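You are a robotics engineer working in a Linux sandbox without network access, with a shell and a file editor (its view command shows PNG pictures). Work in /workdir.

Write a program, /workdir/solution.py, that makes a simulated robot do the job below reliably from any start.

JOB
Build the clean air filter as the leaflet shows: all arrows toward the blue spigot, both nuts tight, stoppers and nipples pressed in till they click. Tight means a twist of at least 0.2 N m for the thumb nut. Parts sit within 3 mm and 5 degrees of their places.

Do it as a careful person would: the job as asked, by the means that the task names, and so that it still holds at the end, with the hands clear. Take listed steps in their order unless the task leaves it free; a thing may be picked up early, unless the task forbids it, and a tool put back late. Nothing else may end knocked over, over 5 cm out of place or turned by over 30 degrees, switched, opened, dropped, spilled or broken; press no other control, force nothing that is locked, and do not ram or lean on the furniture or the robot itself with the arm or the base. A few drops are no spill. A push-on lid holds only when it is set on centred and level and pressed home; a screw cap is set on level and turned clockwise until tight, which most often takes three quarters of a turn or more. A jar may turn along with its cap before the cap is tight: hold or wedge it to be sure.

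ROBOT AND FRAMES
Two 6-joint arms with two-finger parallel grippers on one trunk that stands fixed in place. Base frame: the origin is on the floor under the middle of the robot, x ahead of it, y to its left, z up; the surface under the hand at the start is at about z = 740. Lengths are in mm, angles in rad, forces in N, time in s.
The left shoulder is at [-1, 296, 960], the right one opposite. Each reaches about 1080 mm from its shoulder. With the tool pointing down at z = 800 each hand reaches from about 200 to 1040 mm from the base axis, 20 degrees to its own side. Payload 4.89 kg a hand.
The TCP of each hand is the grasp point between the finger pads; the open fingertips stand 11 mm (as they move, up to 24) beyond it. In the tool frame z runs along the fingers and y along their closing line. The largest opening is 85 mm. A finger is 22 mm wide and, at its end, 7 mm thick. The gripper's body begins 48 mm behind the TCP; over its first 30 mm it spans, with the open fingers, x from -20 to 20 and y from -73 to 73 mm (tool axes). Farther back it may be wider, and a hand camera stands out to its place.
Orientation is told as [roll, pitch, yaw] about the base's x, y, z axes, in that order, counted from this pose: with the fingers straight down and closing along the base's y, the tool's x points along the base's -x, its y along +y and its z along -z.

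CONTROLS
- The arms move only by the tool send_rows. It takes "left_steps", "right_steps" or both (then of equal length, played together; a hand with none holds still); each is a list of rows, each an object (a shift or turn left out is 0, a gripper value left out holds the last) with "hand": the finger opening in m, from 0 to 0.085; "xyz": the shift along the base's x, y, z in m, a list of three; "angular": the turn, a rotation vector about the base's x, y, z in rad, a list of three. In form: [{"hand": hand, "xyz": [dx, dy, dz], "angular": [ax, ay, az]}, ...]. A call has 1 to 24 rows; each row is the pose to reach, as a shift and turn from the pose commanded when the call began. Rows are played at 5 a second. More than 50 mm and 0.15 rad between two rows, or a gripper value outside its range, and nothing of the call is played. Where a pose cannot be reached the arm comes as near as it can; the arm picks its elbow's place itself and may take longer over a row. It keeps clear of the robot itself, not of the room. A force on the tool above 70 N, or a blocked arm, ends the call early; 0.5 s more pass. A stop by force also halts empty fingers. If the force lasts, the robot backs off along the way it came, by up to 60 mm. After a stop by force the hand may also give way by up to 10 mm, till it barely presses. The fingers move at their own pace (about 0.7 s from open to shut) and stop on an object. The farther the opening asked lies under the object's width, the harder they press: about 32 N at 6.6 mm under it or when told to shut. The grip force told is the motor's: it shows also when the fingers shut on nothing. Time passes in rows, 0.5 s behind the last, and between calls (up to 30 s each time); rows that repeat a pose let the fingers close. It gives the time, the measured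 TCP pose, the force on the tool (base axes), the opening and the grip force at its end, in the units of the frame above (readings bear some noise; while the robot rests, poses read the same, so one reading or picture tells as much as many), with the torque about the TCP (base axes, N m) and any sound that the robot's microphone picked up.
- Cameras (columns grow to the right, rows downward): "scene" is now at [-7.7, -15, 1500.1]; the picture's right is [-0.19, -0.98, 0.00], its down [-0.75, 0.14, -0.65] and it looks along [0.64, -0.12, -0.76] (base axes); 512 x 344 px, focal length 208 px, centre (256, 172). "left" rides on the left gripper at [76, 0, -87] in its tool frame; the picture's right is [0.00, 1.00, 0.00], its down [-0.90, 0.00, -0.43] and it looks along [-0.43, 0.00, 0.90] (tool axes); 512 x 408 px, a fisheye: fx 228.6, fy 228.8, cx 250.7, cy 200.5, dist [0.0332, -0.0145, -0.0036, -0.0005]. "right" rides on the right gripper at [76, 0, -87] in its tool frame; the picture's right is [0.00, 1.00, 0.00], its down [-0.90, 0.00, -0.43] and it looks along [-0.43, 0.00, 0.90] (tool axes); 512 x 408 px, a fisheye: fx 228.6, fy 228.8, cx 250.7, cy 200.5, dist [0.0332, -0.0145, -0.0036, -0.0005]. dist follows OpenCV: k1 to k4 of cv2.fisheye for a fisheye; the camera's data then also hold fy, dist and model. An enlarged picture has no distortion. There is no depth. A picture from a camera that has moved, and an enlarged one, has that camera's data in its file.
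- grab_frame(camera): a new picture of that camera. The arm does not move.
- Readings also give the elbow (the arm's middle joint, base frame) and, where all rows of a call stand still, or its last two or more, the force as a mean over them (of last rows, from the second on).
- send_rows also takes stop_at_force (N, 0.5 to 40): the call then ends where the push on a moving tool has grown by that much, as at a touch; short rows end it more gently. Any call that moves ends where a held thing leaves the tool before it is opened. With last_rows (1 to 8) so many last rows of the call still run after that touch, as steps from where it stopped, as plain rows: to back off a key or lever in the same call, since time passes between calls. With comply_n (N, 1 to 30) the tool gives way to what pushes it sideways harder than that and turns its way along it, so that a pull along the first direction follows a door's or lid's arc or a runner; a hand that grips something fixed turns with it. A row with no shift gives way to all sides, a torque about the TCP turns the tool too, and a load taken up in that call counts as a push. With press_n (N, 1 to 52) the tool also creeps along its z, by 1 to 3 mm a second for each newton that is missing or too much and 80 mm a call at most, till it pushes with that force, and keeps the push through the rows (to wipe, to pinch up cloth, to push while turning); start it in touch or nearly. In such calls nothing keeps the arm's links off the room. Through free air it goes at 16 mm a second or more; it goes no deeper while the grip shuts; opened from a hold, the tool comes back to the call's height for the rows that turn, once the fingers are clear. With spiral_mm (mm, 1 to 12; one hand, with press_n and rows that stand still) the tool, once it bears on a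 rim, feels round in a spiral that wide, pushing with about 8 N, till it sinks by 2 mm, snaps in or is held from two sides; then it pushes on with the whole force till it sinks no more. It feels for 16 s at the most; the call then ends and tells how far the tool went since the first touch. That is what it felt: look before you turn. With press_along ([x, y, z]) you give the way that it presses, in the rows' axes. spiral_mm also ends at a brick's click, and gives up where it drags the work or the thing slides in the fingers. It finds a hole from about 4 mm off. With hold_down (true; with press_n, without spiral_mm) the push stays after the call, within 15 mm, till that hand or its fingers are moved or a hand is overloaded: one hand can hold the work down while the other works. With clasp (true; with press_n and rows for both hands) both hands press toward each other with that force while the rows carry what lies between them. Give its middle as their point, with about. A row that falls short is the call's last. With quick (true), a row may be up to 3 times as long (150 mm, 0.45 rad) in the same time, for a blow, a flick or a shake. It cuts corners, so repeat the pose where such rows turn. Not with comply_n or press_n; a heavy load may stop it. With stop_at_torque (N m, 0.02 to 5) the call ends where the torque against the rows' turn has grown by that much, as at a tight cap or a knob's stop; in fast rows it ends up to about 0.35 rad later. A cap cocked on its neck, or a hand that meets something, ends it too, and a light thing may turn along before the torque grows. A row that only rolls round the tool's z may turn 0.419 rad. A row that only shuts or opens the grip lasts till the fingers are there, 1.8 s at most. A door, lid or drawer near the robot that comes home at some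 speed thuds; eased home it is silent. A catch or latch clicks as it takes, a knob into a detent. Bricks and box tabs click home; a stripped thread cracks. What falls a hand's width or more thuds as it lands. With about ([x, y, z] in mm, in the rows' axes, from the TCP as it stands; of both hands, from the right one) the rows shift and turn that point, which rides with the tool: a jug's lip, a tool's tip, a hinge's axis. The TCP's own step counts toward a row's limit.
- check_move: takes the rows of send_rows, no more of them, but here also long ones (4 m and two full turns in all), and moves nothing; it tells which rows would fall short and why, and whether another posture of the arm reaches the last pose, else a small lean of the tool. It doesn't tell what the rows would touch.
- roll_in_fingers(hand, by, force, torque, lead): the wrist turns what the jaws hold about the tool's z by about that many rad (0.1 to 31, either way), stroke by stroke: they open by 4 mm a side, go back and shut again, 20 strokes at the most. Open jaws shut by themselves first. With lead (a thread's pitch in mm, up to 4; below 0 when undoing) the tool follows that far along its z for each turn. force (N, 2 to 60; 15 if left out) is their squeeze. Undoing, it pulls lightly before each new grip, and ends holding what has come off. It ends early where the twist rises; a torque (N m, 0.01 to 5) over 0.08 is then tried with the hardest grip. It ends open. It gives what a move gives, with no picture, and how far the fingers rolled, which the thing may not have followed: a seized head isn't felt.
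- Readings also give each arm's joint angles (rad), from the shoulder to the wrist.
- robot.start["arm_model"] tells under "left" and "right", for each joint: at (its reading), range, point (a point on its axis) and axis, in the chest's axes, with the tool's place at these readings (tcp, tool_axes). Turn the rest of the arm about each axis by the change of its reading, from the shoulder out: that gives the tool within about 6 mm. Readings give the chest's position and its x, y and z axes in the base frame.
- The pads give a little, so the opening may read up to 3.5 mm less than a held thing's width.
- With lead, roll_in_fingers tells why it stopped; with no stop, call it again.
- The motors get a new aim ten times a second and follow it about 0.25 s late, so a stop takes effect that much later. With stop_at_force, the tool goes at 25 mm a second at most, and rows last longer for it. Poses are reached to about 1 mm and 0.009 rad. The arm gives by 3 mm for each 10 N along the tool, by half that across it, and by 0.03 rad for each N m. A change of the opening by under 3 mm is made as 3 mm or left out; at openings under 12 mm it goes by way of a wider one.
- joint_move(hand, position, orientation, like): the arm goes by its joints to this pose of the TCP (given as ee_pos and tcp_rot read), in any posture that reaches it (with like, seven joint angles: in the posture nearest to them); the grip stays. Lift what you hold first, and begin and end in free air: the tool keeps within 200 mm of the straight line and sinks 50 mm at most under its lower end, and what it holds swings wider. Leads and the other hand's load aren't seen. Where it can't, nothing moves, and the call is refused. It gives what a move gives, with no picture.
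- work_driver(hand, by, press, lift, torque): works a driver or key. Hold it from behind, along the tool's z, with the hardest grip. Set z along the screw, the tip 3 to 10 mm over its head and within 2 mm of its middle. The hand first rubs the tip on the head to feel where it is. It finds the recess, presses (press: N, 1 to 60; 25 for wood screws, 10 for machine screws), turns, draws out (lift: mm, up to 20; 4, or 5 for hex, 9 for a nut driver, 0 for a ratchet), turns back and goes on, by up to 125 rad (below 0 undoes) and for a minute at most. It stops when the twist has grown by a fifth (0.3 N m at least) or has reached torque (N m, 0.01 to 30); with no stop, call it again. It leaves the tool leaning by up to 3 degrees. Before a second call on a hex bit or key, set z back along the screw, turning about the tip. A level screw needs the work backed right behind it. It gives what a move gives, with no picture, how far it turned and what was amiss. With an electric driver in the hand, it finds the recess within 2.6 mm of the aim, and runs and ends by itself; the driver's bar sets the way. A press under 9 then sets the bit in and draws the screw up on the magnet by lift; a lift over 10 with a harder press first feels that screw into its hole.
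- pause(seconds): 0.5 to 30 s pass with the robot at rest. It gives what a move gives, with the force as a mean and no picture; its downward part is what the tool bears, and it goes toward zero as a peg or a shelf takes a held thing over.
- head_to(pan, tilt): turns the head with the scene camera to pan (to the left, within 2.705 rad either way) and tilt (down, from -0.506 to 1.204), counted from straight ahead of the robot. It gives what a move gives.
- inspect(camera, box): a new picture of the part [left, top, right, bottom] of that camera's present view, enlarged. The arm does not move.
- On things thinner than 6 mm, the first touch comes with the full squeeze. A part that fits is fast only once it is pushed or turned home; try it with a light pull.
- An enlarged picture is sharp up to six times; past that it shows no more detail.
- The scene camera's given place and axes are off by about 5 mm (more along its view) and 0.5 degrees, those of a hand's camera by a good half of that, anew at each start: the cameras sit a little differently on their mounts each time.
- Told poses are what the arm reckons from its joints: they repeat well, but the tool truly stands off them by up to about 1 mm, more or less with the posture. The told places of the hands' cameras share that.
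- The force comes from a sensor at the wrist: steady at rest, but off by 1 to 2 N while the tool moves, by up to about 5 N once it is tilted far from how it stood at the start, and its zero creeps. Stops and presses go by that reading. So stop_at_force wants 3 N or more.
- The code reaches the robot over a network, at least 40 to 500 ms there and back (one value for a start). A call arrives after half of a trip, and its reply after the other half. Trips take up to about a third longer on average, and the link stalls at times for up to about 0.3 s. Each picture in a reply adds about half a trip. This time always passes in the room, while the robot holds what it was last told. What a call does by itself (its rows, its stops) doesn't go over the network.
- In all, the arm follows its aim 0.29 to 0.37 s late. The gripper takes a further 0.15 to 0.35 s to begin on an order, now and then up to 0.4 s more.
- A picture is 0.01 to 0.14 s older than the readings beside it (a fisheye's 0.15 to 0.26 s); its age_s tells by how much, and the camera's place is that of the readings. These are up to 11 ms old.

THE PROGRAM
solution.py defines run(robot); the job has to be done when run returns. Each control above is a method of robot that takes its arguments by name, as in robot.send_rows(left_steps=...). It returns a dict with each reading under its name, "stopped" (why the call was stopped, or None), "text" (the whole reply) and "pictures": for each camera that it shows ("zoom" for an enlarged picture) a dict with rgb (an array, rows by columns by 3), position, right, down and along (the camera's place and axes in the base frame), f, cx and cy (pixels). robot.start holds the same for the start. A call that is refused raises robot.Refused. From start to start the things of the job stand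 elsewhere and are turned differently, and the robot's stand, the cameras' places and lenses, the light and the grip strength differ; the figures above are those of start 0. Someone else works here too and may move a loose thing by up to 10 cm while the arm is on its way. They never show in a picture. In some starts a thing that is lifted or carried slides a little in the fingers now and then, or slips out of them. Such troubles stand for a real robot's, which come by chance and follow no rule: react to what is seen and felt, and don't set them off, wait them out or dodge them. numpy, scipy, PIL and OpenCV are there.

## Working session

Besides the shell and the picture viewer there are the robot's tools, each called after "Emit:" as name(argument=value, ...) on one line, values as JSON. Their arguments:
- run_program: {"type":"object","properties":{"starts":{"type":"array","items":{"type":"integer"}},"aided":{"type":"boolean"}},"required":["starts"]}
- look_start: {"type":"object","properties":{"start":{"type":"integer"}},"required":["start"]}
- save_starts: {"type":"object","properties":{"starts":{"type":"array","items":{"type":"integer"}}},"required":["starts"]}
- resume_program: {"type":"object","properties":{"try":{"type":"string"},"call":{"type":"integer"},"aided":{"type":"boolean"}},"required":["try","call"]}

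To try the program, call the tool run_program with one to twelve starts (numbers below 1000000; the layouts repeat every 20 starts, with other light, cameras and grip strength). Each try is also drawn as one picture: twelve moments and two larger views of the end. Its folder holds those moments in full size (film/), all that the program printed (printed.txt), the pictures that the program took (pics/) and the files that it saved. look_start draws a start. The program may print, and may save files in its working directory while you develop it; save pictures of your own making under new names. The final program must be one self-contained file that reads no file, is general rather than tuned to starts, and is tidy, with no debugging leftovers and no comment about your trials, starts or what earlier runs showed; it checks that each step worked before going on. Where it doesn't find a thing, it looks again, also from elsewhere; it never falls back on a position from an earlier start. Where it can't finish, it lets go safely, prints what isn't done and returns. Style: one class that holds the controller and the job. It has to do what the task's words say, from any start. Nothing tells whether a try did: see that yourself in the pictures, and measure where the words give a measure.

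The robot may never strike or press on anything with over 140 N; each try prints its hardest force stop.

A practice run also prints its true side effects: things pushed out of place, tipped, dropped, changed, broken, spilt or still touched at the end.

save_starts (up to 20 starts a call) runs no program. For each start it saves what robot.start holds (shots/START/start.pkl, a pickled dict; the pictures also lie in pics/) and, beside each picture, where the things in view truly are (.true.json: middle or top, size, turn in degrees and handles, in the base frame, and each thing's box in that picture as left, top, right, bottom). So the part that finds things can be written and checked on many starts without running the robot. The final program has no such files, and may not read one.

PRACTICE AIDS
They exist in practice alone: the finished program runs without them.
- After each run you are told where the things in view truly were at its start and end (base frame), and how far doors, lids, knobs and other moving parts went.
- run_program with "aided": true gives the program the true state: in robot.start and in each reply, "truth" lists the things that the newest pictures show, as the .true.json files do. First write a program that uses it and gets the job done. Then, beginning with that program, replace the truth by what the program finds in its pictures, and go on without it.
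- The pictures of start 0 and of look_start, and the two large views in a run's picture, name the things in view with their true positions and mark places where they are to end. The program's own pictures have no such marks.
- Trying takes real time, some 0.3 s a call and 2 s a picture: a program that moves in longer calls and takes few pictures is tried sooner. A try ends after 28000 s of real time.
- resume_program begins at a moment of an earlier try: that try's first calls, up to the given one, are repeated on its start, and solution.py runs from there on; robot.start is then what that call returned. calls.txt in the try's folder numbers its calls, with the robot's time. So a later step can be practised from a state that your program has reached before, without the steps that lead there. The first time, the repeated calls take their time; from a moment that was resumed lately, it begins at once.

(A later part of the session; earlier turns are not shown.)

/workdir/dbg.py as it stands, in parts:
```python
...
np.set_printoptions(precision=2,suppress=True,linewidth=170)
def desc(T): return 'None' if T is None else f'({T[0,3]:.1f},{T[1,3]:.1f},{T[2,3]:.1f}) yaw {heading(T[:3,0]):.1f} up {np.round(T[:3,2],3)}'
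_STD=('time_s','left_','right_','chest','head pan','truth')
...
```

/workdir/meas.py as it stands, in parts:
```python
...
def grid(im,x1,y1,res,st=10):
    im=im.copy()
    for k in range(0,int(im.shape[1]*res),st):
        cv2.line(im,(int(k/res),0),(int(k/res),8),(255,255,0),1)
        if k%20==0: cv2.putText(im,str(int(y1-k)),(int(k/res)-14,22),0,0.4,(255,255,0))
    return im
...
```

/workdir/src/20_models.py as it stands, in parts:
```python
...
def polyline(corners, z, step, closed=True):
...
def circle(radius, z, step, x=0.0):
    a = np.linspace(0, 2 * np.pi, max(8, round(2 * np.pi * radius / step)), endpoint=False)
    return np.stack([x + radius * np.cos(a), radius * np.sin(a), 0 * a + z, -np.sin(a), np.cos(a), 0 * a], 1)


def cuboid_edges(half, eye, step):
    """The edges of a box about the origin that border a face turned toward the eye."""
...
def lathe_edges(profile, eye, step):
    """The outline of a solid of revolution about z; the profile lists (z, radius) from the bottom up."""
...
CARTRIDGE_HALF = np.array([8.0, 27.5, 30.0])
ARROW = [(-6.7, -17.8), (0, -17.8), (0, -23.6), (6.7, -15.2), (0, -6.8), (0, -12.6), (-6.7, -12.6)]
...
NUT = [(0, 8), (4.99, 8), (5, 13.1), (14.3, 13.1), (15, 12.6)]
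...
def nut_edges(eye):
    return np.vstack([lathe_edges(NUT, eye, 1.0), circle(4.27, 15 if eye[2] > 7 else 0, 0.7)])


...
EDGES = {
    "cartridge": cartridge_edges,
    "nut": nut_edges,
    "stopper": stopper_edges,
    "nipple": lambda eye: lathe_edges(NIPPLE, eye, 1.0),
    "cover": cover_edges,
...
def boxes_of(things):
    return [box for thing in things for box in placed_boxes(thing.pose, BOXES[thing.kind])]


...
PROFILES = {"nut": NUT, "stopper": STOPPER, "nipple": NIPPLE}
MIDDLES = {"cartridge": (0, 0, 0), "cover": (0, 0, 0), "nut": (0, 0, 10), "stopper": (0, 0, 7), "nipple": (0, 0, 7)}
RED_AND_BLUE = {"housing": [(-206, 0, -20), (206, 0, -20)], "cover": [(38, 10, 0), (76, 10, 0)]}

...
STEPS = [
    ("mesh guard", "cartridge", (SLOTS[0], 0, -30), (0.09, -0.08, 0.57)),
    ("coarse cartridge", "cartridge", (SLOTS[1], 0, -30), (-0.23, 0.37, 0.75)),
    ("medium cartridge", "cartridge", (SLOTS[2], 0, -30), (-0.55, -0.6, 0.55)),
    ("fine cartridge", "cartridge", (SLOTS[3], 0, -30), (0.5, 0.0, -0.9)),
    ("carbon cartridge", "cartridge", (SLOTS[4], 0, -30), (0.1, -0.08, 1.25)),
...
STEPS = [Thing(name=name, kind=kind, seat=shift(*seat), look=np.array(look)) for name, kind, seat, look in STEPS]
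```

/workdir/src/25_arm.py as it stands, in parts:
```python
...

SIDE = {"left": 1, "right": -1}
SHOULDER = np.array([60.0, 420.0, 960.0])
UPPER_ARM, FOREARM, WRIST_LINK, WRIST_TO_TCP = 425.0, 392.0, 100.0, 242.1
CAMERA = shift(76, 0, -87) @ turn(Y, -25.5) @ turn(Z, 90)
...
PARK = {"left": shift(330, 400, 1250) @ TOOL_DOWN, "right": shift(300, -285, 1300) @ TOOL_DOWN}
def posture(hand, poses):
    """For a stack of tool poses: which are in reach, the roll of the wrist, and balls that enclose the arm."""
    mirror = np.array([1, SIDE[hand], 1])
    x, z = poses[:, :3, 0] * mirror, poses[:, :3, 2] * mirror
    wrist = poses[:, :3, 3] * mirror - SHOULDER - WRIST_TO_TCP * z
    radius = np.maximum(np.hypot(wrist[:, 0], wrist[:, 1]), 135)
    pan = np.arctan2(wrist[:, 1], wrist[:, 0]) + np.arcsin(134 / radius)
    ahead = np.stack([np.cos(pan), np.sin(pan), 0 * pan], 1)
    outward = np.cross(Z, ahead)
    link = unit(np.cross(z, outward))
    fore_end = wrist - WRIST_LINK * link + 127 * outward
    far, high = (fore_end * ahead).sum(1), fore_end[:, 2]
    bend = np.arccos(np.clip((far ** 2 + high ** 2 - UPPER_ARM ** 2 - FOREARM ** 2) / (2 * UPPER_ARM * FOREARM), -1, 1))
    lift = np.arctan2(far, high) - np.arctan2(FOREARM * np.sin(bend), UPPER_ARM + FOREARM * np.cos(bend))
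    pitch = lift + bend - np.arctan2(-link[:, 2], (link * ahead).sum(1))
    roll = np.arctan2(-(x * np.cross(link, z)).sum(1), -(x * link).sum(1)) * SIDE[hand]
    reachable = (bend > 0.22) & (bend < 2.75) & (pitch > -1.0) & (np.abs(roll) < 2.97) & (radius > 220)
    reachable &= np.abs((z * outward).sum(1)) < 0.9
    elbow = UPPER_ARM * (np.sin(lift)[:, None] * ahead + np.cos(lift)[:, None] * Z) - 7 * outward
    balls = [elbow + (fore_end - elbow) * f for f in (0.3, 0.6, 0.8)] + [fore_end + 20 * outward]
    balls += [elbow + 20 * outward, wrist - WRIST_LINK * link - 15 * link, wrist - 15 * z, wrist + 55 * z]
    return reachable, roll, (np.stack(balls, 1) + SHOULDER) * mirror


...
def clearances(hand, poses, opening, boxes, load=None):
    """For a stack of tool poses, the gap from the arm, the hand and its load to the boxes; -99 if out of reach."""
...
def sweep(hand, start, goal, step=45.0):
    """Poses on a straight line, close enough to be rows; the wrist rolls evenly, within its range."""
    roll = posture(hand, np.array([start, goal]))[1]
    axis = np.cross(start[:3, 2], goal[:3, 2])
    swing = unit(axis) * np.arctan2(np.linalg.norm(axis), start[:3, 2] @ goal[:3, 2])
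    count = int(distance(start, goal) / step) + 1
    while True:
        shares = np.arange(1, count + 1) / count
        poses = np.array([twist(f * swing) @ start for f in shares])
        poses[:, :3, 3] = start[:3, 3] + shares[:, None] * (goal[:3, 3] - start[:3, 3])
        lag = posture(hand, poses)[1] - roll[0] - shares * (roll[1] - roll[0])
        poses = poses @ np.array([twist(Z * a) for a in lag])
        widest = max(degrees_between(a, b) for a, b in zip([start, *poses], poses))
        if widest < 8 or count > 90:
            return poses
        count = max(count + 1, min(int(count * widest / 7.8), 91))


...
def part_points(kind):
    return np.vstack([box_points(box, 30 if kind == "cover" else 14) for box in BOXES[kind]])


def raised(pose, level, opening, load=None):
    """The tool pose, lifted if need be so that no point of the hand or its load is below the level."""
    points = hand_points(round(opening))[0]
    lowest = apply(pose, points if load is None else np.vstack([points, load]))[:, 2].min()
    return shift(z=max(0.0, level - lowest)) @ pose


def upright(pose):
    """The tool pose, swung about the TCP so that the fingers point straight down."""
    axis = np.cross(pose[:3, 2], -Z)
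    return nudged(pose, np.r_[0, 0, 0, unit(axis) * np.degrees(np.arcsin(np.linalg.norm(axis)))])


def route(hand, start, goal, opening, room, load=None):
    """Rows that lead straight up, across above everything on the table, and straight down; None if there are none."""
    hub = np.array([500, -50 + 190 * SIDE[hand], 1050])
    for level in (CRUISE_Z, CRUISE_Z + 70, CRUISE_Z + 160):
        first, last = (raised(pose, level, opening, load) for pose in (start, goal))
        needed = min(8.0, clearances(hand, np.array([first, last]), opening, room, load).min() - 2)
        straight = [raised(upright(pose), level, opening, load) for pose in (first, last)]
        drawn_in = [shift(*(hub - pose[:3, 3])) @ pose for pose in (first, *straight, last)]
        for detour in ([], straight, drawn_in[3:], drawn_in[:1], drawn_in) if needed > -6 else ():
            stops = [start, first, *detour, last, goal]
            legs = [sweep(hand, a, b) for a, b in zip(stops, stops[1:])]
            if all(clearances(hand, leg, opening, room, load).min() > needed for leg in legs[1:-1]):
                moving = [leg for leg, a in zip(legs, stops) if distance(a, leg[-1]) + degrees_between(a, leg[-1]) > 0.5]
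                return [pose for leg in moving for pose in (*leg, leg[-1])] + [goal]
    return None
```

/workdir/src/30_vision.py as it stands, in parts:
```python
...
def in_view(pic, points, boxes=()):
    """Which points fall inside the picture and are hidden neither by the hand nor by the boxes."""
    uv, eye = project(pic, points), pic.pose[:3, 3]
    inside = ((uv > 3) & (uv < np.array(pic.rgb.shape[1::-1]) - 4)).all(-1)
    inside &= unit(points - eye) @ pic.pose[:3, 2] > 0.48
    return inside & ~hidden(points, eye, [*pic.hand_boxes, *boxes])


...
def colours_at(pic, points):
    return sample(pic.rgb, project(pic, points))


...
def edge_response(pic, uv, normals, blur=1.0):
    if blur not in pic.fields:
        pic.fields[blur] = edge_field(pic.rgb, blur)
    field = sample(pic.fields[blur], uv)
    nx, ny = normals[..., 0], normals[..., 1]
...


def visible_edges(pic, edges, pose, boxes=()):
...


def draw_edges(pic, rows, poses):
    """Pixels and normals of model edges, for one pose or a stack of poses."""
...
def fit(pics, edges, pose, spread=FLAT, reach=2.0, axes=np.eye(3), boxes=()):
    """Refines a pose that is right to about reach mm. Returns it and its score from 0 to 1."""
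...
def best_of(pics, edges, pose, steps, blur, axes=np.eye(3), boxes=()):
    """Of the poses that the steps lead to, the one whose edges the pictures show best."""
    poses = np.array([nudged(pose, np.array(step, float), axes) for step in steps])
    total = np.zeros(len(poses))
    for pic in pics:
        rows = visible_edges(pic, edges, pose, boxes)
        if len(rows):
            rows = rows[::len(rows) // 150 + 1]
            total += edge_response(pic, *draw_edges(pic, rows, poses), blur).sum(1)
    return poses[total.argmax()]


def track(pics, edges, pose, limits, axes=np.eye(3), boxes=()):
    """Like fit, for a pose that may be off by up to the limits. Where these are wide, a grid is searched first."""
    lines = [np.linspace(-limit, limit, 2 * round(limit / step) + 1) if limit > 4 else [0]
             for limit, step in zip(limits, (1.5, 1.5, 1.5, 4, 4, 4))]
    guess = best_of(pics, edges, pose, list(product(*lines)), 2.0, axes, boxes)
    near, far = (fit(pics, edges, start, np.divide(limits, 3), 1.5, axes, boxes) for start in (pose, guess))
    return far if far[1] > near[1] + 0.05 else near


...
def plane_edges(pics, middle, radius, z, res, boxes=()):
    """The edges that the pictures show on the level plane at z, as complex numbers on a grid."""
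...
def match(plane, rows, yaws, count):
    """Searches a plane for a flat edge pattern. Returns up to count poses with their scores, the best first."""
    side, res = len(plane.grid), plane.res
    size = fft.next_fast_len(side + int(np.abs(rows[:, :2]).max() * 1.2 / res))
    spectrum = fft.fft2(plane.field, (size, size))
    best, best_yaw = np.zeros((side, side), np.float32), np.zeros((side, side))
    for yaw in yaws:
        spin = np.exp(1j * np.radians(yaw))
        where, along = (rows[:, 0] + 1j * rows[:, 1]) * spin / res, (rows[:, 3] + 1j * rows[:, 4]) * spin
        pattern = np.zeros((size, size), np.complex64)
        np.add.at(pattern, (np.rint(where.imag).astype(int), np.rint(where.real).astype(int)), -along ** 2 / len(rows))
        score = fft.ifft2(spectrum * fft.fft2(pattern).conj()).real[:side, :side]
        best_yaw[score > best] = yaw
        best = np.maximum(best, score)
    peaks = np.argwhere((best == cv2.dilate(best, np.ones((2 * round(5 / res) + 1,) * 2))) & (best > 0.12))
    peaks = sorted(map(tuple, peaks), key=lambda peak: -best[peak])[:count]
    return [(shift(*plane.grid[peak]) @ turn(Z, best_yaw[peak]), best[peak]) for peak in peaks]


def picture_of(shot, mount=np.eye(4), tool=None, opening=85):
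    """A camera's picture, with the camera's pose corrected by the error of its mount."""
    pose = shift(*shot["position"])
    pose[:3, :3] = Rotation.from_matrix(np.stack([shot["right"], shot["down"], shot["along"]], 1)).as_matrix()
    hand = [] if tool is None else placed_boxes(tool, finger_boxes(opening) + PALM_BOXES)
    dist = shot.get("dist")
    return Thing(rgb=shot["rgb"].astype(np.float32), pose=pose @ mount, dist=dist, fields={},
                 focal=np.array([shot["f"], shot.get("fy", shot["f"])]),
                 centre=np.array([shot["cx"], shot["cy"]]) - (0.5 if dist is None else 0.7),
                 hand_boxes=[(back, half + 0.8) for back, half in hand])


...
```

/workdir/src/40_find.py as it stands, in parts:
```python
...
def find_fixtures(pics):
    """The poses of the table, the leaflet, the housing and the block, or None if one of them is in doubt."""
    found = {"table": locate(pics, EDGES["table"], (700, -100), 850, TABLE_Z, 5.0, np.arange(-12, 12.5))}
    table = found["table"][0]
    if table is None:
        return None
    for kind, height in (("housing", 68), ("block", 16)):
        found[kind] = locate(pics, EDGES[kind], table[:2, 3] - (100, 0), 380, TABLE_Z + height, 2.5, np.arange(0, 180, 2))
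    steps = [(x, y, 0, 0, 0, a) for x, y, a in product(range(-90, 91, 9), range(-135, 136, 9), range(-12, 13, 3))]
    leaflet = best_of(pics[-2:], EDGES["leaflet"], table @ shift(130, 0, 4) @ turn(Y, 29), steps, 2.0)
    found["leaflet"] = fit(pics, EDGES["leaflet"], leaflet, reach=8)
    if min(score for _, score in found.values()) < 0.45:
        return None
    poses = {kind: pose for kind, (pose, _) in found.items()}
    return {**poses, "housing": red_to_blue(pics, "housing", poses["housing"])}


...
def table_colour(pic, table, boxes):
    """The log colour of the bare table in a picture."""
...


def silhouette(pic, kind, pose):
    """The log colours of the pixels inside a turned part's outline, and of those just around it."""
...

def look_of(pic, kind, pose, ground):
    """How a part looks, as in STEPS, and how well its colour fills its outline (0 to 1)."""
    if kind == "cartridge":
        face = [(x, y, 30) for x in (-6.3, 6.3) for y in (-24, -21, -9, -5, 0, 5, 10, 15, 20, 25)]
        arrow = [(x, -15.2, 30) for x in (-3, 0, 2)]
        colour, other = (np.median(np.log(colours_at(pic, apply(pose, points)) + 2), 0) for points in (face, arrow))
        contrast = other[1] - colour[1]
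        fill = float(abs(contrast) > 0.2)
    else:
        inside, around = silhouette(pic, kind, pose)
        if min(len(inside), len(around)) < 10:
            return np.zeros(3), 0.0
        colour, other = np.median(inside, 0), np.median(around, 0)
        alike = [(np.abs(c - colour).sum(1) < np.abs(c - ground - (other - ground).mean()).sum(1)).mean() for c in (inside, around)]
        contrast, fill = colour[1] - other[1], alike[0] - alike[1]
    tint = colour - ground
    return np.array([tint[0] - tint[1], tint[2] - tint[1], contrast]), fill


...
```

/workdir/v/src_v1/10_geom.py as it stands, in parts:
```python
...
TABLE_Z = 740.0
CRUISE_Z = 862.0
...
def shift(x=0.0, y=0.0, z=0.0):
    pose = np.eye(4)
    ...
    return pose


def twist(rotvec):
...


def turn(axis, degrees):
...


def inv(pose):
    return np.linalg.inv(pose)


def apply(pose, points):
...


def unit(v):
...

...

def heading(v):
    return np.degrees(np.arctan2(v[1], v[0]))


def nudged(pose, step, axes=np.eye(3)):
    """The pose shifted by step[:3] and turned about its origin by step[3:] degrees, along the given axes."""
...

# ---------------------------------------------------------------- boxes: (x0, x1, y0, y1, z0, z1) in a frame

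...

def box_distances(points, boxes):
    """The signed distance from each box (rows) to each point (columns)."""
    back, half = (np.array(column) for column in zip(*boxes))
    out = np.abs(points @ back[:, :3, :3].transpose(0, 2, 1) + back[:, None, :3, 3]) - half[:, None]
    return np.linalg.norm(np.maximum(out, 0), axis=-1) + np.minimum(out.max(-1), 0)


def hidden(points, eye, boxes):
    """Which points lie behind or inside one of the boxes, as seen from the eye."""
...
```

View /workdir/runs/012_start11/film.png

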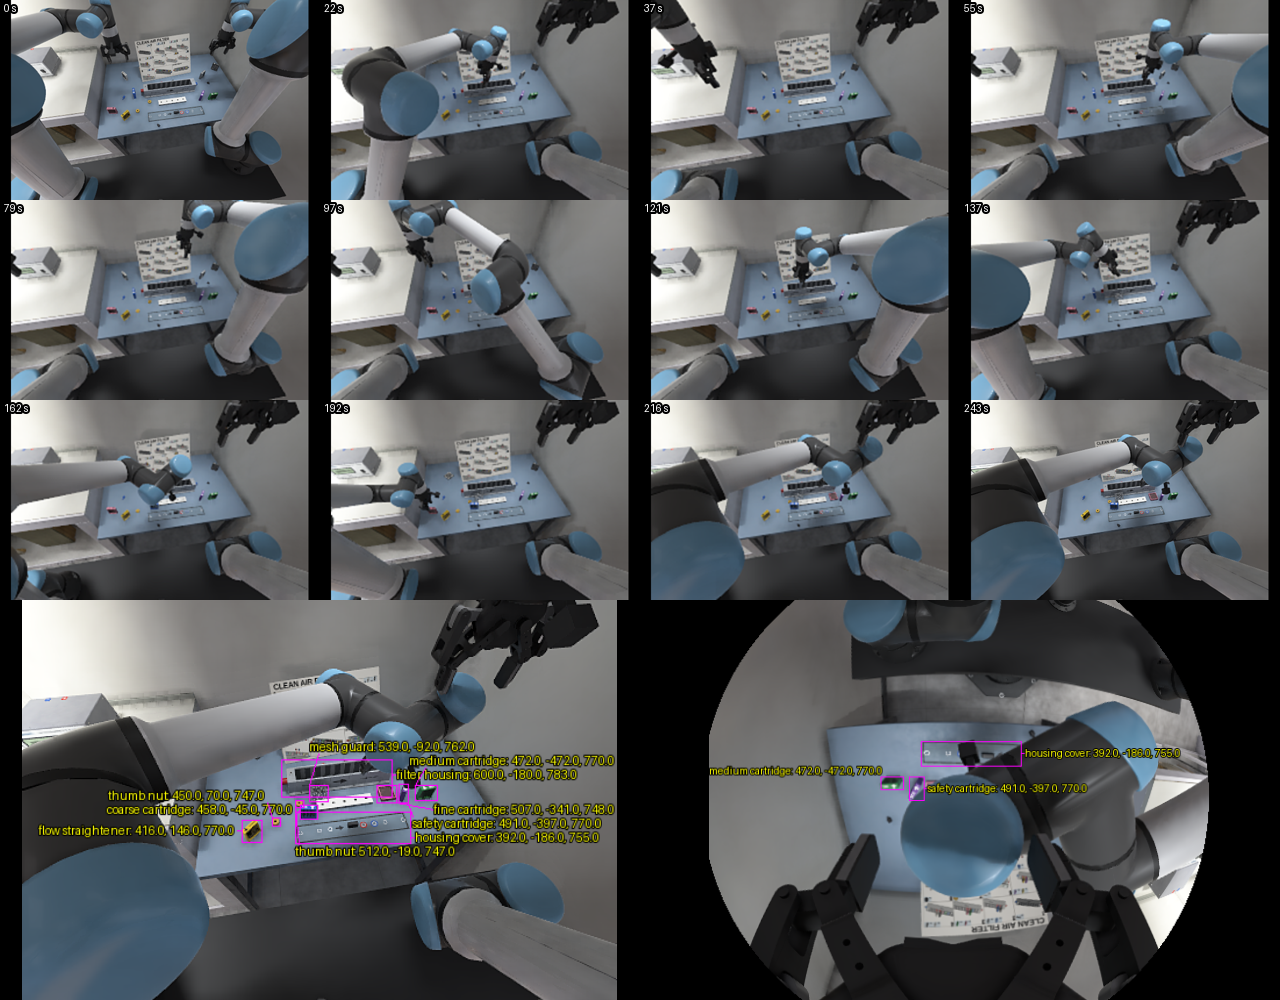

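```bash
cd /workdir; rm -rf v/src_v2; cp -r src v/src_v2; python - <<'E'
def sub(f,a,b,n=1):
    s=open(f).read(); assert s.count(a)>=1,(f,a); open(f,'w').write(s.replace(a,b) if n==0 else s.replace(a,b,n))
f='src/10_geom.py'
sub(f,'''def inv(pose):''','''def swing(a, b):
    """The shortest turn, as a rotation vector, that takes the direction a to the direction b."""
    axis = np.cross(a, b)
    return unit(axis) * np.arctan2(np.linalg.norm(axis), a @ b)


def inv(pose):''')
sub(f,'''def heading(v):
    return np.degrees(np.arctan2(v[1], v[0]))


''','')
sub(f,'''# ---------------------------------------------------------------- boxes''','''def swung(pose, a, b):
    """The pose turned about its origin, by the shortest turn from the direction a to the direction b."""
    return nudged(pose, np.r_[0, 0, 0, np.degrees(swing(a, b))])


# ---------------------------------------------------------------- boxes''')
sub(f,'''def box_distances(''','''def swollen(boxes, margin):
    return [(back, half + margin) for back, half in boxes]


def box_distances(''')
f='src/20_models.py'
sub(f,'''    return np.vstack([lathe_edges(NUT, eye, 1.0), circle(4.27, 15 if eye[2] > 7 else 0, 0.7)])''',
'''    face = [circle(4.27, 15, 0.7)] if eye[2] > 7 else [circle(4.27, 0, 0.7), circle(8, 0, 1.0)]
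    return np.vstack([lathe_edges(NUT, eye, 1.0), *face])''')
sub(f,'''RED_AND_BLUE =''','''OVERTURNED = {"nut": shift(z=15) @ turn(X, 180), "stopper": shift(z=14) @ turn(X, 180), "nipple": shift(z=14) @ turn(X, 180)}
# How a part usually rests on the table, and the rests by way of which it is turned over.
LYING = shift(z=8) @ turn(Y, 90)
RESTS = {"cartridge": shift(z=30), "nut": shift(), "stopper": LYING, "nipple": LYING}
HALFWAY_RESTS = {"cartridge": [shift(z=27.5) @ turn(X, 90), shift(z=27.5) @ turn(X, -90), LYING, LYING @ turn(Z, 180)],
                 "nut": [shift(z=13) @ turn(Y, 90)], "stopper": [], "nipple": []}
RED_AND_BLUE =''')
f='src/25_arm.py'
sub(f,'''SIDE = {"left": 1, "right": -1}
''','''SIDE = {"left": 1, "right": -1}
OTHER = {"left": "right", "right": "left"}
''')
sub(f,'''    return reachable, roll, (np.stack(balls, 1) + SHOULDER) * mirror
''','''    balls = (np.stack(balls, 1) + SHOULDER) * mirror
    parked = apply(PARK[OTHER[hand]], [(0, 0, -40), (0, 0, -200)])
    reachable &= np.linalg.norm(balls[:, :, None] - parked, axis=-1).min((1, 2)) > 185
    return reachable, roll, balls
''')
sub(f,'''    axis = np.cross(start[:3, 2], goal[:3, 2])
    swing = unit(axis) * np.arctan2(np.linalg.norm(axis), start[:3, 2] @ goal[:3, 2])
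''','''    lean = swing(start[:3, 2], goal[:3, 2])
''')
sub(f,'twist(f * swing)','twist(f * lean)')
s=open(f).read(); s=s[:s.index('def upright(pose):')]
s+='''def upright(pose):
    """The tool pose, swung about the TCP so that the fingers point straight down."""
    return swung(pose, pose[:3, 2], -Z)


def moved_to(pose, point):
    return shift(*(point - pose[:3, 3])) @ pose


def crossing(hand, start, goal, opening, room, load=None, turn_first=False):
    """Poses that lead above everything on the table, from over the start to over the goal; None if there are none."""
    hub = np.array([500, -50 + 190 * SIDE[hand], 1050])
    for level in (CRUISE_Z, CRUISE_Z + 70, CRUISE_Z + 160):
        first, last = (raised(pose, level, opening, load) for pose in (start, goal))
        needed = min(8.0, clearances(hand, np.array([first, last]), opening, room, load).min() - 2)
        straight = [raised(upright(pose), level, opening, load) for pose in (first, last)]
        drawn_in = [moved_to(pose, hub) for pose in (first, *straight, last)]
        turned = [[moved_to(last, np.r_[first[:2, 3], last[2, 3]])]] * turn_first
        for detour in (*turned, [], straight, drawn_in[3:], drawn_in[:1], drawn_in) if needed > -6 else ():
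            stops = [first, *detour, last]
            legs = [sweep(hand, a, b, 45 if load is None else 30) for a, b in zip(stops, stops[1:])]
            if all(clearances(hand, leg, opening, room, load).min() > needed for leg in legs):
                return np.vstack([first[None], *legs])
    return None


def lowered(hand, poses, opening, boxes, load, ends):
    """A crossing that passes only some 35 mm above the boxes, so that a load that slips does not fall far."""
    boxes, sink, free = swollen(boxes, 12), np.zeros(len(poses)), np.arange(len(poses))
    for depth in range(0, 130, 10):
        free = free[clearances(hand, shift(z=-depth - 15) @ poses[free], opening, boxes, load) > 5]
        sink[free] = depth
    sink[[0, -1]] = np.minimum(sink[[0, -1]], poses[[0, -1], 2, 3] - [end[2, 3] for end in ends])
    rows_apart = np.abs(np.subtract.outer(*[np.arange(len(poses))] * 2))
    sink = (sink + 25 * np.maximum(rows_apart - 1, 0)).min(1)
    return np.array([shift(z=-depth) @ pose for depth, pose in zip(sink, poses)])
'''
open(f,'w').write(s)
f='src/30_vision.py'
sub(f,"hand_boxes=[(back, half + 0.8) for back, half in hand])","hand_boxes=swollen(hand, 0.8))")
f='src/40_find.py'
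s=open(f).read(); s=s[:s.index('def look_of(')]
s+='''def facing(pic, pose, points, normal):
    """How squarely the camera looks at points on a part's face: 1 from straight ahead, 0 from the side."""
    return unit(apply(inv(pose), pic.pose[:3, 3]) - np.mean(points, 0)) @ normal


def look_of(pic, kind, pose):
    """How a part looks, as in STEPS, and how well its colour fills its outline (0 to 1)."""
    if kind == "cartridge":
        face = np.array([(x, y, 30) for x in (-6.3, 6.3) for y in (-24, -21, -9, -5, 0, 5, 10, 15, 20, 25)])
        arrow = [(x, -15.2, 30) for x in (-3, 0, 2)]
        on_top = facing(pic, pose, face, Z) > 0.3
        if not on_top:
            sides = [(apply(turn(X, a), face - (a != 180) * 2.5 * Z), apply(turn(X, a), Z)) for a in (90, 180, 270)]
            face = max(sides, key=lambda side: facing(pic, pose, *side))[0]
        colour, other = (np.median(np.log(colours_at(pic, apply(pose, points)) + 2), 0) for points in (face, arrow))
        contrast = other[1] - colour[1] if on_top else np.nan
        fill = float(not on_top or abs(contrast) > 0.2)
    else:
        inside, around = silhouette(pic, kind, pose)
        if min(len(inside), len(around)) < 10:
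            return np.zeros(3), 0.0
        colour, other = np.median(inside, 0), np.median(around, 0)
        alike = [(np.abs(c - colour).sum(1) < np.abs(c - other).sum(1)).mean() for c in (inside, around)]
        contrast, fill = colour[1] - other[1], alike[0] - alike[1]
    return np.array([*tint_of(colour - pic.ground), contrast]), fill


def tint_of(colours):
    return colours[..., [0, 2]] - colours[..., [1]]


def unlikeness(look, step):
    return np.linalg.norm(np.nan_to_num(look - step.look) * (1, 1, 0.5 if step.kind == "cartridge" else 0.25))


def middle_of(part):
    return apply(part.pose, MIDDLES[part.kind])


def recognised(pic, kind, pose, score):
    """The part at the pose, or None if the picture shows no such colours there."""
    look, fill = look_of(pic, kind, pose)
    if fill > 0.55 and min(unlikeness(look, step) for step in STEPS if step.kind == kind) < 0.6:
        return Thing(kind=kind, pose=pose, look=look, score=score * fill)
    return None


def outline_from_above(kind, attitude, height):
    """A part's edges as a camera sees them from that high above its origin, laid on the level of the origin."""
    rows = EDGES[kind](apply(inv(attitude), height * Z))
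    points, along = apply(attitude, rows[:, :3]), rows[:, 3:] @ attitude[:3, :2].T if False else rows[:, 3:] @ attitude[:3, :3].T
    return points, along


def find_parts(pic, middle, radius, boxes):
    """The small parts that rest on the table around the middle in their usual way."""
    parts = []
    for kind, height, yaw_step in (("cartridge", 60, 6), ("nut", 15, 360), ("stopper", 8, 10), ("nipple", 8, 8)):
        rest = RESTS[kind]
        rows = turned_edges(EDGES[kind], rest, 2000)
        plane = plane_edges([pic], middle, radius, TABLE_Z + height, 1.0, boxes)
        for guess, _ in match(plane, rows[rows[:, 2] > height - 4], range(0, 360, yaw_step), 10):
            pose = shift(z=-height) @ guess @ rest
            for start in [pose, pose @ OVERTURNED[kind]] if kind in PROFILES else [pose]:
                pose, score = fit([pic], EDGES[kind], start, reach=1.5, boxes=boxes)
                if score > 0.45 and in_view(pic, apply(pose, part_points(kind)), boxes).mean() > 0.75:
                    parts.append(recognised(pic, kind, levelled(kind, pose), score))
    return distinct(filter(None, parts))


def distinct(parts):
    """Of parts that would overlap, only the one that was seen best."""
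    kept = []
    for part in sorted(parts, key=lambda p: -p.score - (p.kind in ("cartridge", "cover"))):
        if not overlaps(part, kept):
            kept.append(part)
    return kept


def overlaps(part, others):
    return any(box_distances(middle_of(part)[None], boxes_of([other])).min() < 4 for other in others)


def levelled(kind, pose):
    """The pose without the slight tilt of a measurement; a round part is also spun till its y axis is level."""
    centred = pose @ shift(*MIDDLES[kind])
    if kind in PROFILES:
        centred = centred @ twist(Z * np.arctan2(-pose[2, 1], -pose[2, 0]))
    steepest = centred[:3, np.abs(centred[2, :3]).argmax()]
    if abs(steepest[2]) > 0.9975:
        centred = swung(centred, steepest * np.sign(steepest[2]), Z)
    return centred @ inv(shift(*MIDDLES[kind]))


def right_way_round(pics, pose, boxes):
    """Of the four poses in which a cartridge fills the same space, the one that its arrow speaks for."""
    arrow = polyline(ARROW, 30, 0.7)

    def evidence(guess):
        views = [(pic, visible_edges(pic, lambda eye: arrow, guess, boxes), facing(pic, guess, arrow[:, :3], Z)) for pic in pics]
        return sum(square * (edge_response(pic, *draw_edges(pic, rows, guess), 2.0) - 0.25).sum()
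                   for pic, rows, square in views if square > 0.2 and len(rows))

    return max((pose, *(pose @ turn(axis, 180) for axis in (X, Y, Z))), key=evidence)


# ---------------------------------------------------------------- finding a part that has fallen

OUTLINES = {**EDGES, "cartridge": lambda eye: cuboid_edges(CARTRIDGE_HALF, eye, 2.5)}


def novelty(pic, grid, boxes, step):
    """Weights for the edges on a grid: low where known things show, unless the step's colour shows there."""
    eye = pic.pose[:3, 3]
    known = hidden(eye + (grid - eye) * (TABLE_Z + 1 - eye[2]) / (grid[..., 2:] - eye[2]), eye, swollen(boxes, 2.5))
    tint = tint_of(cv2.GaussianBlur(np.log(colours_at(pic, grid) + 8), (0, 0), 0.7) - pic.ground)
    own = np.linalg.norm(tint - step.look[:2], axis=-1) + 0.1 < np.linalg.norm(tint - (0.05, -0.05), axis=-1)
    return np.where(known & ~cv2.dilate(own.astype(np.uint8), np.ones((5, 5))).astype(bool), 0.4, 1.0)


def sightings(pic, step, middle, boxes):
    """Rough poses, in any attitude, in which the step's part would fit a picture from above; the best first."""
    if step.kind in PROFILES:
        sides, res, heights = [turn(X, a) for a in range(0, 181, 15)], 1.0, (12, 80)
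    else:
        sides = [turn(X, a) @ turn(Z, b) for a in range(0, 91, 15) for b in np.arange(0, 180, 15 / np.sin(np.radians(a + 1)))]
        res, heights = 2.0, (12, 45, 85)
    found, eye = [], pic.pose[:3, 3]
    for height in heights:
        plane = plane_edges([pic], middle, 180, TABLE_Z + height, res)
        plane.field *= novelty(pic, plane.grid, boxes, step)
        for side in sides:
            side = side @ inv(shift(*MIDDLES[step.kind]))
            rows = turned_edges(OUTLINES[step.kind], side, 330)
            rows[:, :2] *= 330 / (330 - rows[:, 2:3])
            weight = np.sum(rows[:, 3:5] ** 2) ** -0.7 * len(rows)
            found += [(score * weight, swung(guess, Z, eye - guess[:3, 3]) @ side)
                      for guess, score in match(plane, rows, range(0, 360, 12), 4)]
    return [pose for _, pose in sorted(found, key=lambda f: -f[0])[:400]]


def refit(pics, kind, pose, boxes, reach):
    """Like fit, with all six freedoms; a part that is mostly hidden scores less."""
    pose, score = fit(pics, OUTLINES[kind], pose, (4, 4, 4, 6, 6, 6), reach, boxes=boxes)
    seen = np.mean([in_view(pic, apply(pose, part_points(kind)), swollen(boxes, -3)).mean() for pic in pics])
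    return pose, score * min(1.0, 0.55 + seen)


def polish(pics, kind, pose, boxes):
    """Refits a pose from starting points all around it, for as long as its score grows."""
    hops = [shift(*size * axis) for size in (3.5, -3.5) for axis in (X, Y, Z)]
    hops += [turn(axis, size) for size in (10, -10) for axis in (X, Y, Z)[:2 if kind in PROFILES else 3]]
    hops.append(OVERTURNED.get(kind, turn(X, 90)))
    best = refit(pics, kind, pose, boxes, 2.0)
    for _ in range(4):
        last, best = best, max(best, *(refit(pics, kind, best[0] @ hop, boxes, 2.0) for hop in hops), key=lambda f: f[1])
        if best[1] < last[1] + 0.02:
            break
    return best


def find_fallen(pics, step, middle, things):
    """Likely poses of the step's part, in any attitude and on anything. The first picture is from above."""
    kind, boxes = step.kind, boxes_of(things)
    opaque = boxes_of(thing for thing in things if thing.kind != "cover")
    rough = []
    for pose in sightings(pics[0], step, middle, boxes):
        ray = unit(pics[0].pose[:3, 3] - pose[:3, 3])
        span = 40 if kind in PROFILES else 24
        pose, support = best_of(pics, OUTLINES[kind], pose, [(*ray * d, 0, 0, 0) for d in range(-span, span + 1, 3)], 3.0, boxes=opaque)
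        if -12 < box_distances(apply(pose, part_points(kind)), boxes).min() < 15:
            rough.append((pose, support))
    fits = [refit(pics, kind, pose, opaque, 4.0) for pose, _ in sorted(rough, key=lambda r: -r[1])[:50]]
    parts = distinct(Thing(kind=kind, pose=pose, score=score) for pose, score in fits if score > 0.35)
    return list(filter(None, (identify(pics, part, things) for part in parts[:4])))


def identify(pics, part, things):
    """The part near a rough pose, as several pictures show it; None if there is none that rests on something."""
    kind, opaque = part.kind, boxes_of(thing for thing in things if thing.kind != "cover")
    pose, score = polish(pics, kind, part.pose, opaque)
    pose = levelled(kind, right_way_round(pics, pose, opaque) if kind == "cartridge" else pose)
    points = apply(pose, part_points(kind))
    if score < 0.52 or not -5 < box_distances(points, boxes_of(things)).min() < 6:
        return None
    views = sorted(pics, key=lambda pic: -in_view(pic, points, swollen(opaque, -3)).mean() - 0.3 * facing(pic, pose, [Z], Z))
    return next(filter(None, (recognised(pic, kind, pose, score) for pic in views[:2])), None)
'''
import re
s=re.sub(r'def outline_from_above.*?return points, along\n','''def turned_edges(edges, attitude, height):
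    """The edges that a part in that attitude shows to a camera that high above it."""
    rows = edges(apply(inv(attitude), height * Z))
    return np.hstack([apply(attitude, rows[:, :3]), rows[:, 3:] @ attitude[:3, :3].T])
''',s,flags=re.S)
s=s.replace("leaflet = best_of(pics[-2:], EDGES[\"leaflet\"], table @ shift(130, 0, 4) @ turn(Y, 29), steps, 2.0)","leaflet, _ = best_of(pics[-2:], EDGES[\"leaflet\"], table @ shift(130, 0, 4) @ turn(Y, 29), steps, 2.0)")
open(f,'w').write(s)
f='src/30_vision.py'
sub(f,'''    """Of the poses that the steps lead to, the one whose edges the pictures show best."""''','''    """Of the poses that the steps lead to, the one whose edges the pictures show best, and how well."""''')
sub(f,'''    total = np.zeros(len(poses))
    for pic in pics:
        rows = visible_edges(pic, edges, pose, boxes)
        if len(rows):
            rows = rows[::len(rows) // 150 + 1]
            total += edge_response(pic, *draw_edges(pic, rows, poses), blur).sum(1)
    return poses[total.argmax()]''','''    total, count = np.zeros(len(poses)), 50 * len(pics)
    for pic in pics:
        rows = visible_edges(pic, edges, pose, boxes)
        if len(rows):
            rows = rows[::len(rows) // 150 + 1]
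            total, count = total + edge_response(pic, *draw_edges(pic, rows, poses), blur).sum(1), count + len(rows)
    return poses[total.argmax()], total.max() / count''')
sub(f,"guess = best_of(pics, edges, pose, list","guess, _ = best_of(pics, edges, pose, list")
sub(f,"best > 0.12","best > 0.1")
E
cat >> dev.py <<'E'
def heading(v): return np.degrees(np.arctan2(v[1],v[0]))
_G={}
def grounds(run):
    if run not in _G:
        g={}
        for n in range(3,16):
            p=RP0(run,n)
            if p.radius is None and p.fixtures: g.setdefault(p.hand,[]).append(table_colour(p,p.fixtures['table'],boxes_of(Thing(kind=k,pose=v) for k,v in p.fixtures.items() if k!='table')))
        _G[run]={h:np.nanmedian(v,0) for h,v in g.items()}
    return _G[run]
RP0=RP
def RP(run,n):
    p=RP0(run,n)
    if not hasattr(p,'ground'): p.ground=grounds(run)[p.hand]
    return p
def scene(p): return [Thing(kind=k,pose=v) for k,v in p.fixtures.items()]+[Thing(**t) for t in p.loose+p.fitted]
def records(run):
    for l in open(f'/workdir/runs/{run}/log.txt'):
        if l.startswith('DROP'):
            w=l.split('[')[0].split(); a,b=int(w[-2]),int(w[-1]); name=' '.join(w[1:-2])
            yield name,[RP(run,n) for n in range(b,a-1,-1)]
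E
sed -i 's/^def desc(T)/def heading(v): return np.degrees(np.arctan2(v[1],v[0]))\ndef desc(T)/' dbg.py
cat > t8.py <<'E'
from dev import *
import sys
TN={'stopper':'blanking stopper','red nipple':'pressure nipple','blue nipple':'pressure nipple'}
def centre(f): return apply(f.pose,(0,0,{'stopper':3,'nipple':10.5,'nut':7.5}.get(f.kind,0)))
small=sys.argv[1]=='s'; out=[]
for run in sys.argv[2:]:
    run='012_start'+run
    for name,pics in records(run):
        step=[s for s in STEPS if s.name==name][0]; kind=step.kind
        if (kind!='cartridge')!=small: continue
        top=pics[0]; things=scene(top)
        t=[t for t in top.truth if t['name']==TN.get(name,name) and in_view(top,np.array([t['centre']]))[0] and not any(k.kind==kind and np.linalg.norm(centre(k)-t['centre'])<4 for k in things)]
        if not t: continue
        t=t[0]; c=np.array(t['centre'])
        t0=time.time(); F=find_fallen(pics,step,top.point,things)
        cs=np.array([x['centre'] for x in top.truth])
        good=[f for f in F if np.linalg.norm(centre(f)-c)<2.5]; bad=[f for f in F if np.linalg.norm(centre(f)-cs,axis=1).min()>2.5]
        out.append((run,name,good,things,F))
        print(f'{run[9:]:2s} [{int(top.call)}] {name[:6]}',c,t['tilt'],'GOOD',[f'{f.score:.2f} tilt {np.degrees(np.arccos(f.pose[2,2])):.0f} unl {unlikeness(f.look,step):.2f}' for f in good[:1]],'BAD',[f'{f.score:.2f} {np.linalg.norm(centre(f)-cs,axis=1).min():.0f}' for f in bad[:2]],f'{time.time()-t0:.0f}s',flush=True)
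pickle.dump(out,open(f'v/fallen_{"_".join(sys.argv[1:])}.pkl','wb'))
E
export OMP_NUM_THREADS=1; timeout 570 python t8.py c 2 5 4 19 > v/o1 2>&1 & timeout 570 python t8.py c 7 16 9 11 > v/o2 2>&1; wait; cat v/o1 v/o2
```

```text
2  [65] fine c [630.  52. 770.] 0 GOOD ['0.84 tilt 0 unl 0.05'] BAD ['0.55 12'] 19s
2  [124] absolu [ 605. -104.  786.] 0 GOOD ['0.73 tilt 0 unl 0.07'] BAD [] 12s
2  [144] coarse [ 517. -256.  764.] 90 GOOD [] BAD ['0.76 3'] 12s
2  [162] carbon [ 699. -161.  775.] 90 GOOD [] BAD [] 13s
5  [72] coarse [ 547. -147.  761.] 82 GOOD ['0.87 tilt 83 unl 0.31'] BAD ['0.67 106'] 19s
5  [90] medium [ 440. -450.  767.] 90 GOOD [] BAD ['0.89 3', '0.55 75'] 16s
5  [109] fine c [756. 109. 770.] 0 GOOD ['0.74 tilt 0 unl 0.08'] BAD [] 17s
5  [128] absolu [605.  35. 767.] 90 GOOD [] BAD ['0.73 3'] 18s
5  [148] mesh g [ 631. -255.  767.] 90 GOOD ['0.78 tilt 90 unl 0.09'] BAD [] 20s
5  [166] carbon [609. -43. 786.] 0 GOOD [] BAD ['0.76 3'] 17s
4  [65] mesh g [ 681. -110.  761.] 88 GOOD [] BAD ['0.57 37'] 17s
4  [94] carbon [586. 176. 767.] 90 GOOD ['0.68 tilt 90 unl 0.15'] BAD ['0.53 130'] 19s
4  [114] safety [ 656. -267.  770.] 0 GOOD ['0.82 tilt 0 unl 0.24'] BAD ['0.67 5'] 17s
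4  [132] absolu [ 593. -212.  752.] 95 GOOD ['0.74 tilt 95 unl 0.03'] BAD [] 18s
4  [152] medium [871. -54. 748.] 90 GOOD [] BAD ['0.73 4', '0.73 4'] 17s
19 [83] carbon [813.  58. 748.] 90 GOOD ['0.84 tilt 90 unl 0.15'] BAD [] 19s
19 [102] safety [ 540. -319.  756.] 80 GOOD [] BAD ['0.58 8', '0.57 94'] 17s
19 [121] flow s [ 596. -125.  764.] 90 GOOD ['0.84 tilt 90 unl 0.20'] BAD [] 19s
19 [157] absolu [593. -28. 786.] 0 GOOD [] BAD ['0.54 15'] 16s
7  [65] medium [593.  58. 748.] 90 GOOD ['0.81 tilt 90 unl 0.19'] BAD ['0.64 86'] 19s
7  [83] carbon [625.  36. 763.] 93 GOOD ['0.71 tilt 92 unl 0.20'] BAD ['0.55 65'] 16s
7  [101] flow s [ 639. -125.  766.] 47 GOOD ['0.86 tilt 47 unl 0.44'] BAD ['0.53 19'] 18s
7  [122] mesh g [476.  31. 756.] 90 GOOD [] BAD ['0.65 3', '0.53 47'] 21s
7  [149] safety [627. -75. 782.] 30 GOOD ['0.74 tilt 30 unl 0.31'] BAD [] 18s
16 [67] carbon [697.  38. 776.] 90 GOOD [] BAD ['0.79 46', '0.69 40'] 13s
16 [85] medium [622. 106. 752.] 93 GOOD ['0.75 tilt 92 unl 0.33'] BAD [] 17s
16 [124] absolu [802.  -7. 770.] 0 GOOD ['0.77 tilt 0 unl 0.14'] BAD [] 19s
16 [143] mesh g [ 516. -187.  755.] 103 GOOD [] BAD ['0.57 4'] 19s
16 [161] flow s [549. -56. 757.] 107 GOOD ['0.82 tilt 73 unl 0.27'] BAD ['0.58 35', '0.54 39'] 18s
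16 [179] safety [617.  50. 757.] 70 GOOD [] BAD [] 15s
9  [73] fine c [769. -62. 756.] 74 GOOD [] BAD ['0.66 36'] 19s
9  [94] carbon [ 561. -126.  762.] 78 GOOD ['0.79 tilt 80 unl 0.05'] BAD ['0.65 117', '0.54 155'] 17s
9  [113] mesh g [800. -14. 764.] 90 GOOD [] BAD ['0.68 77'] 17s
9  [135] safety [ 454. -101.  754.] 96 GOOD ['0.74 tilt 96 unl 0.24'] BAD ['0.66 107', '0.54 87'] 14s
9  [153] flow s [ 690. -156.  817.] 90 GOOD ['0.85 tilt 90 unl 0.41'] BAD [] 15s
11 [67] mesh g [539. -92. 762.] 90 GOOD ['0.75 tilt 90 unl 0.11'] BAD ['0.59 48'] 18s
11 [86] coarse [458. -45. 770.] 0 GOOD [] BAD ['0.59 57'] 19s
```

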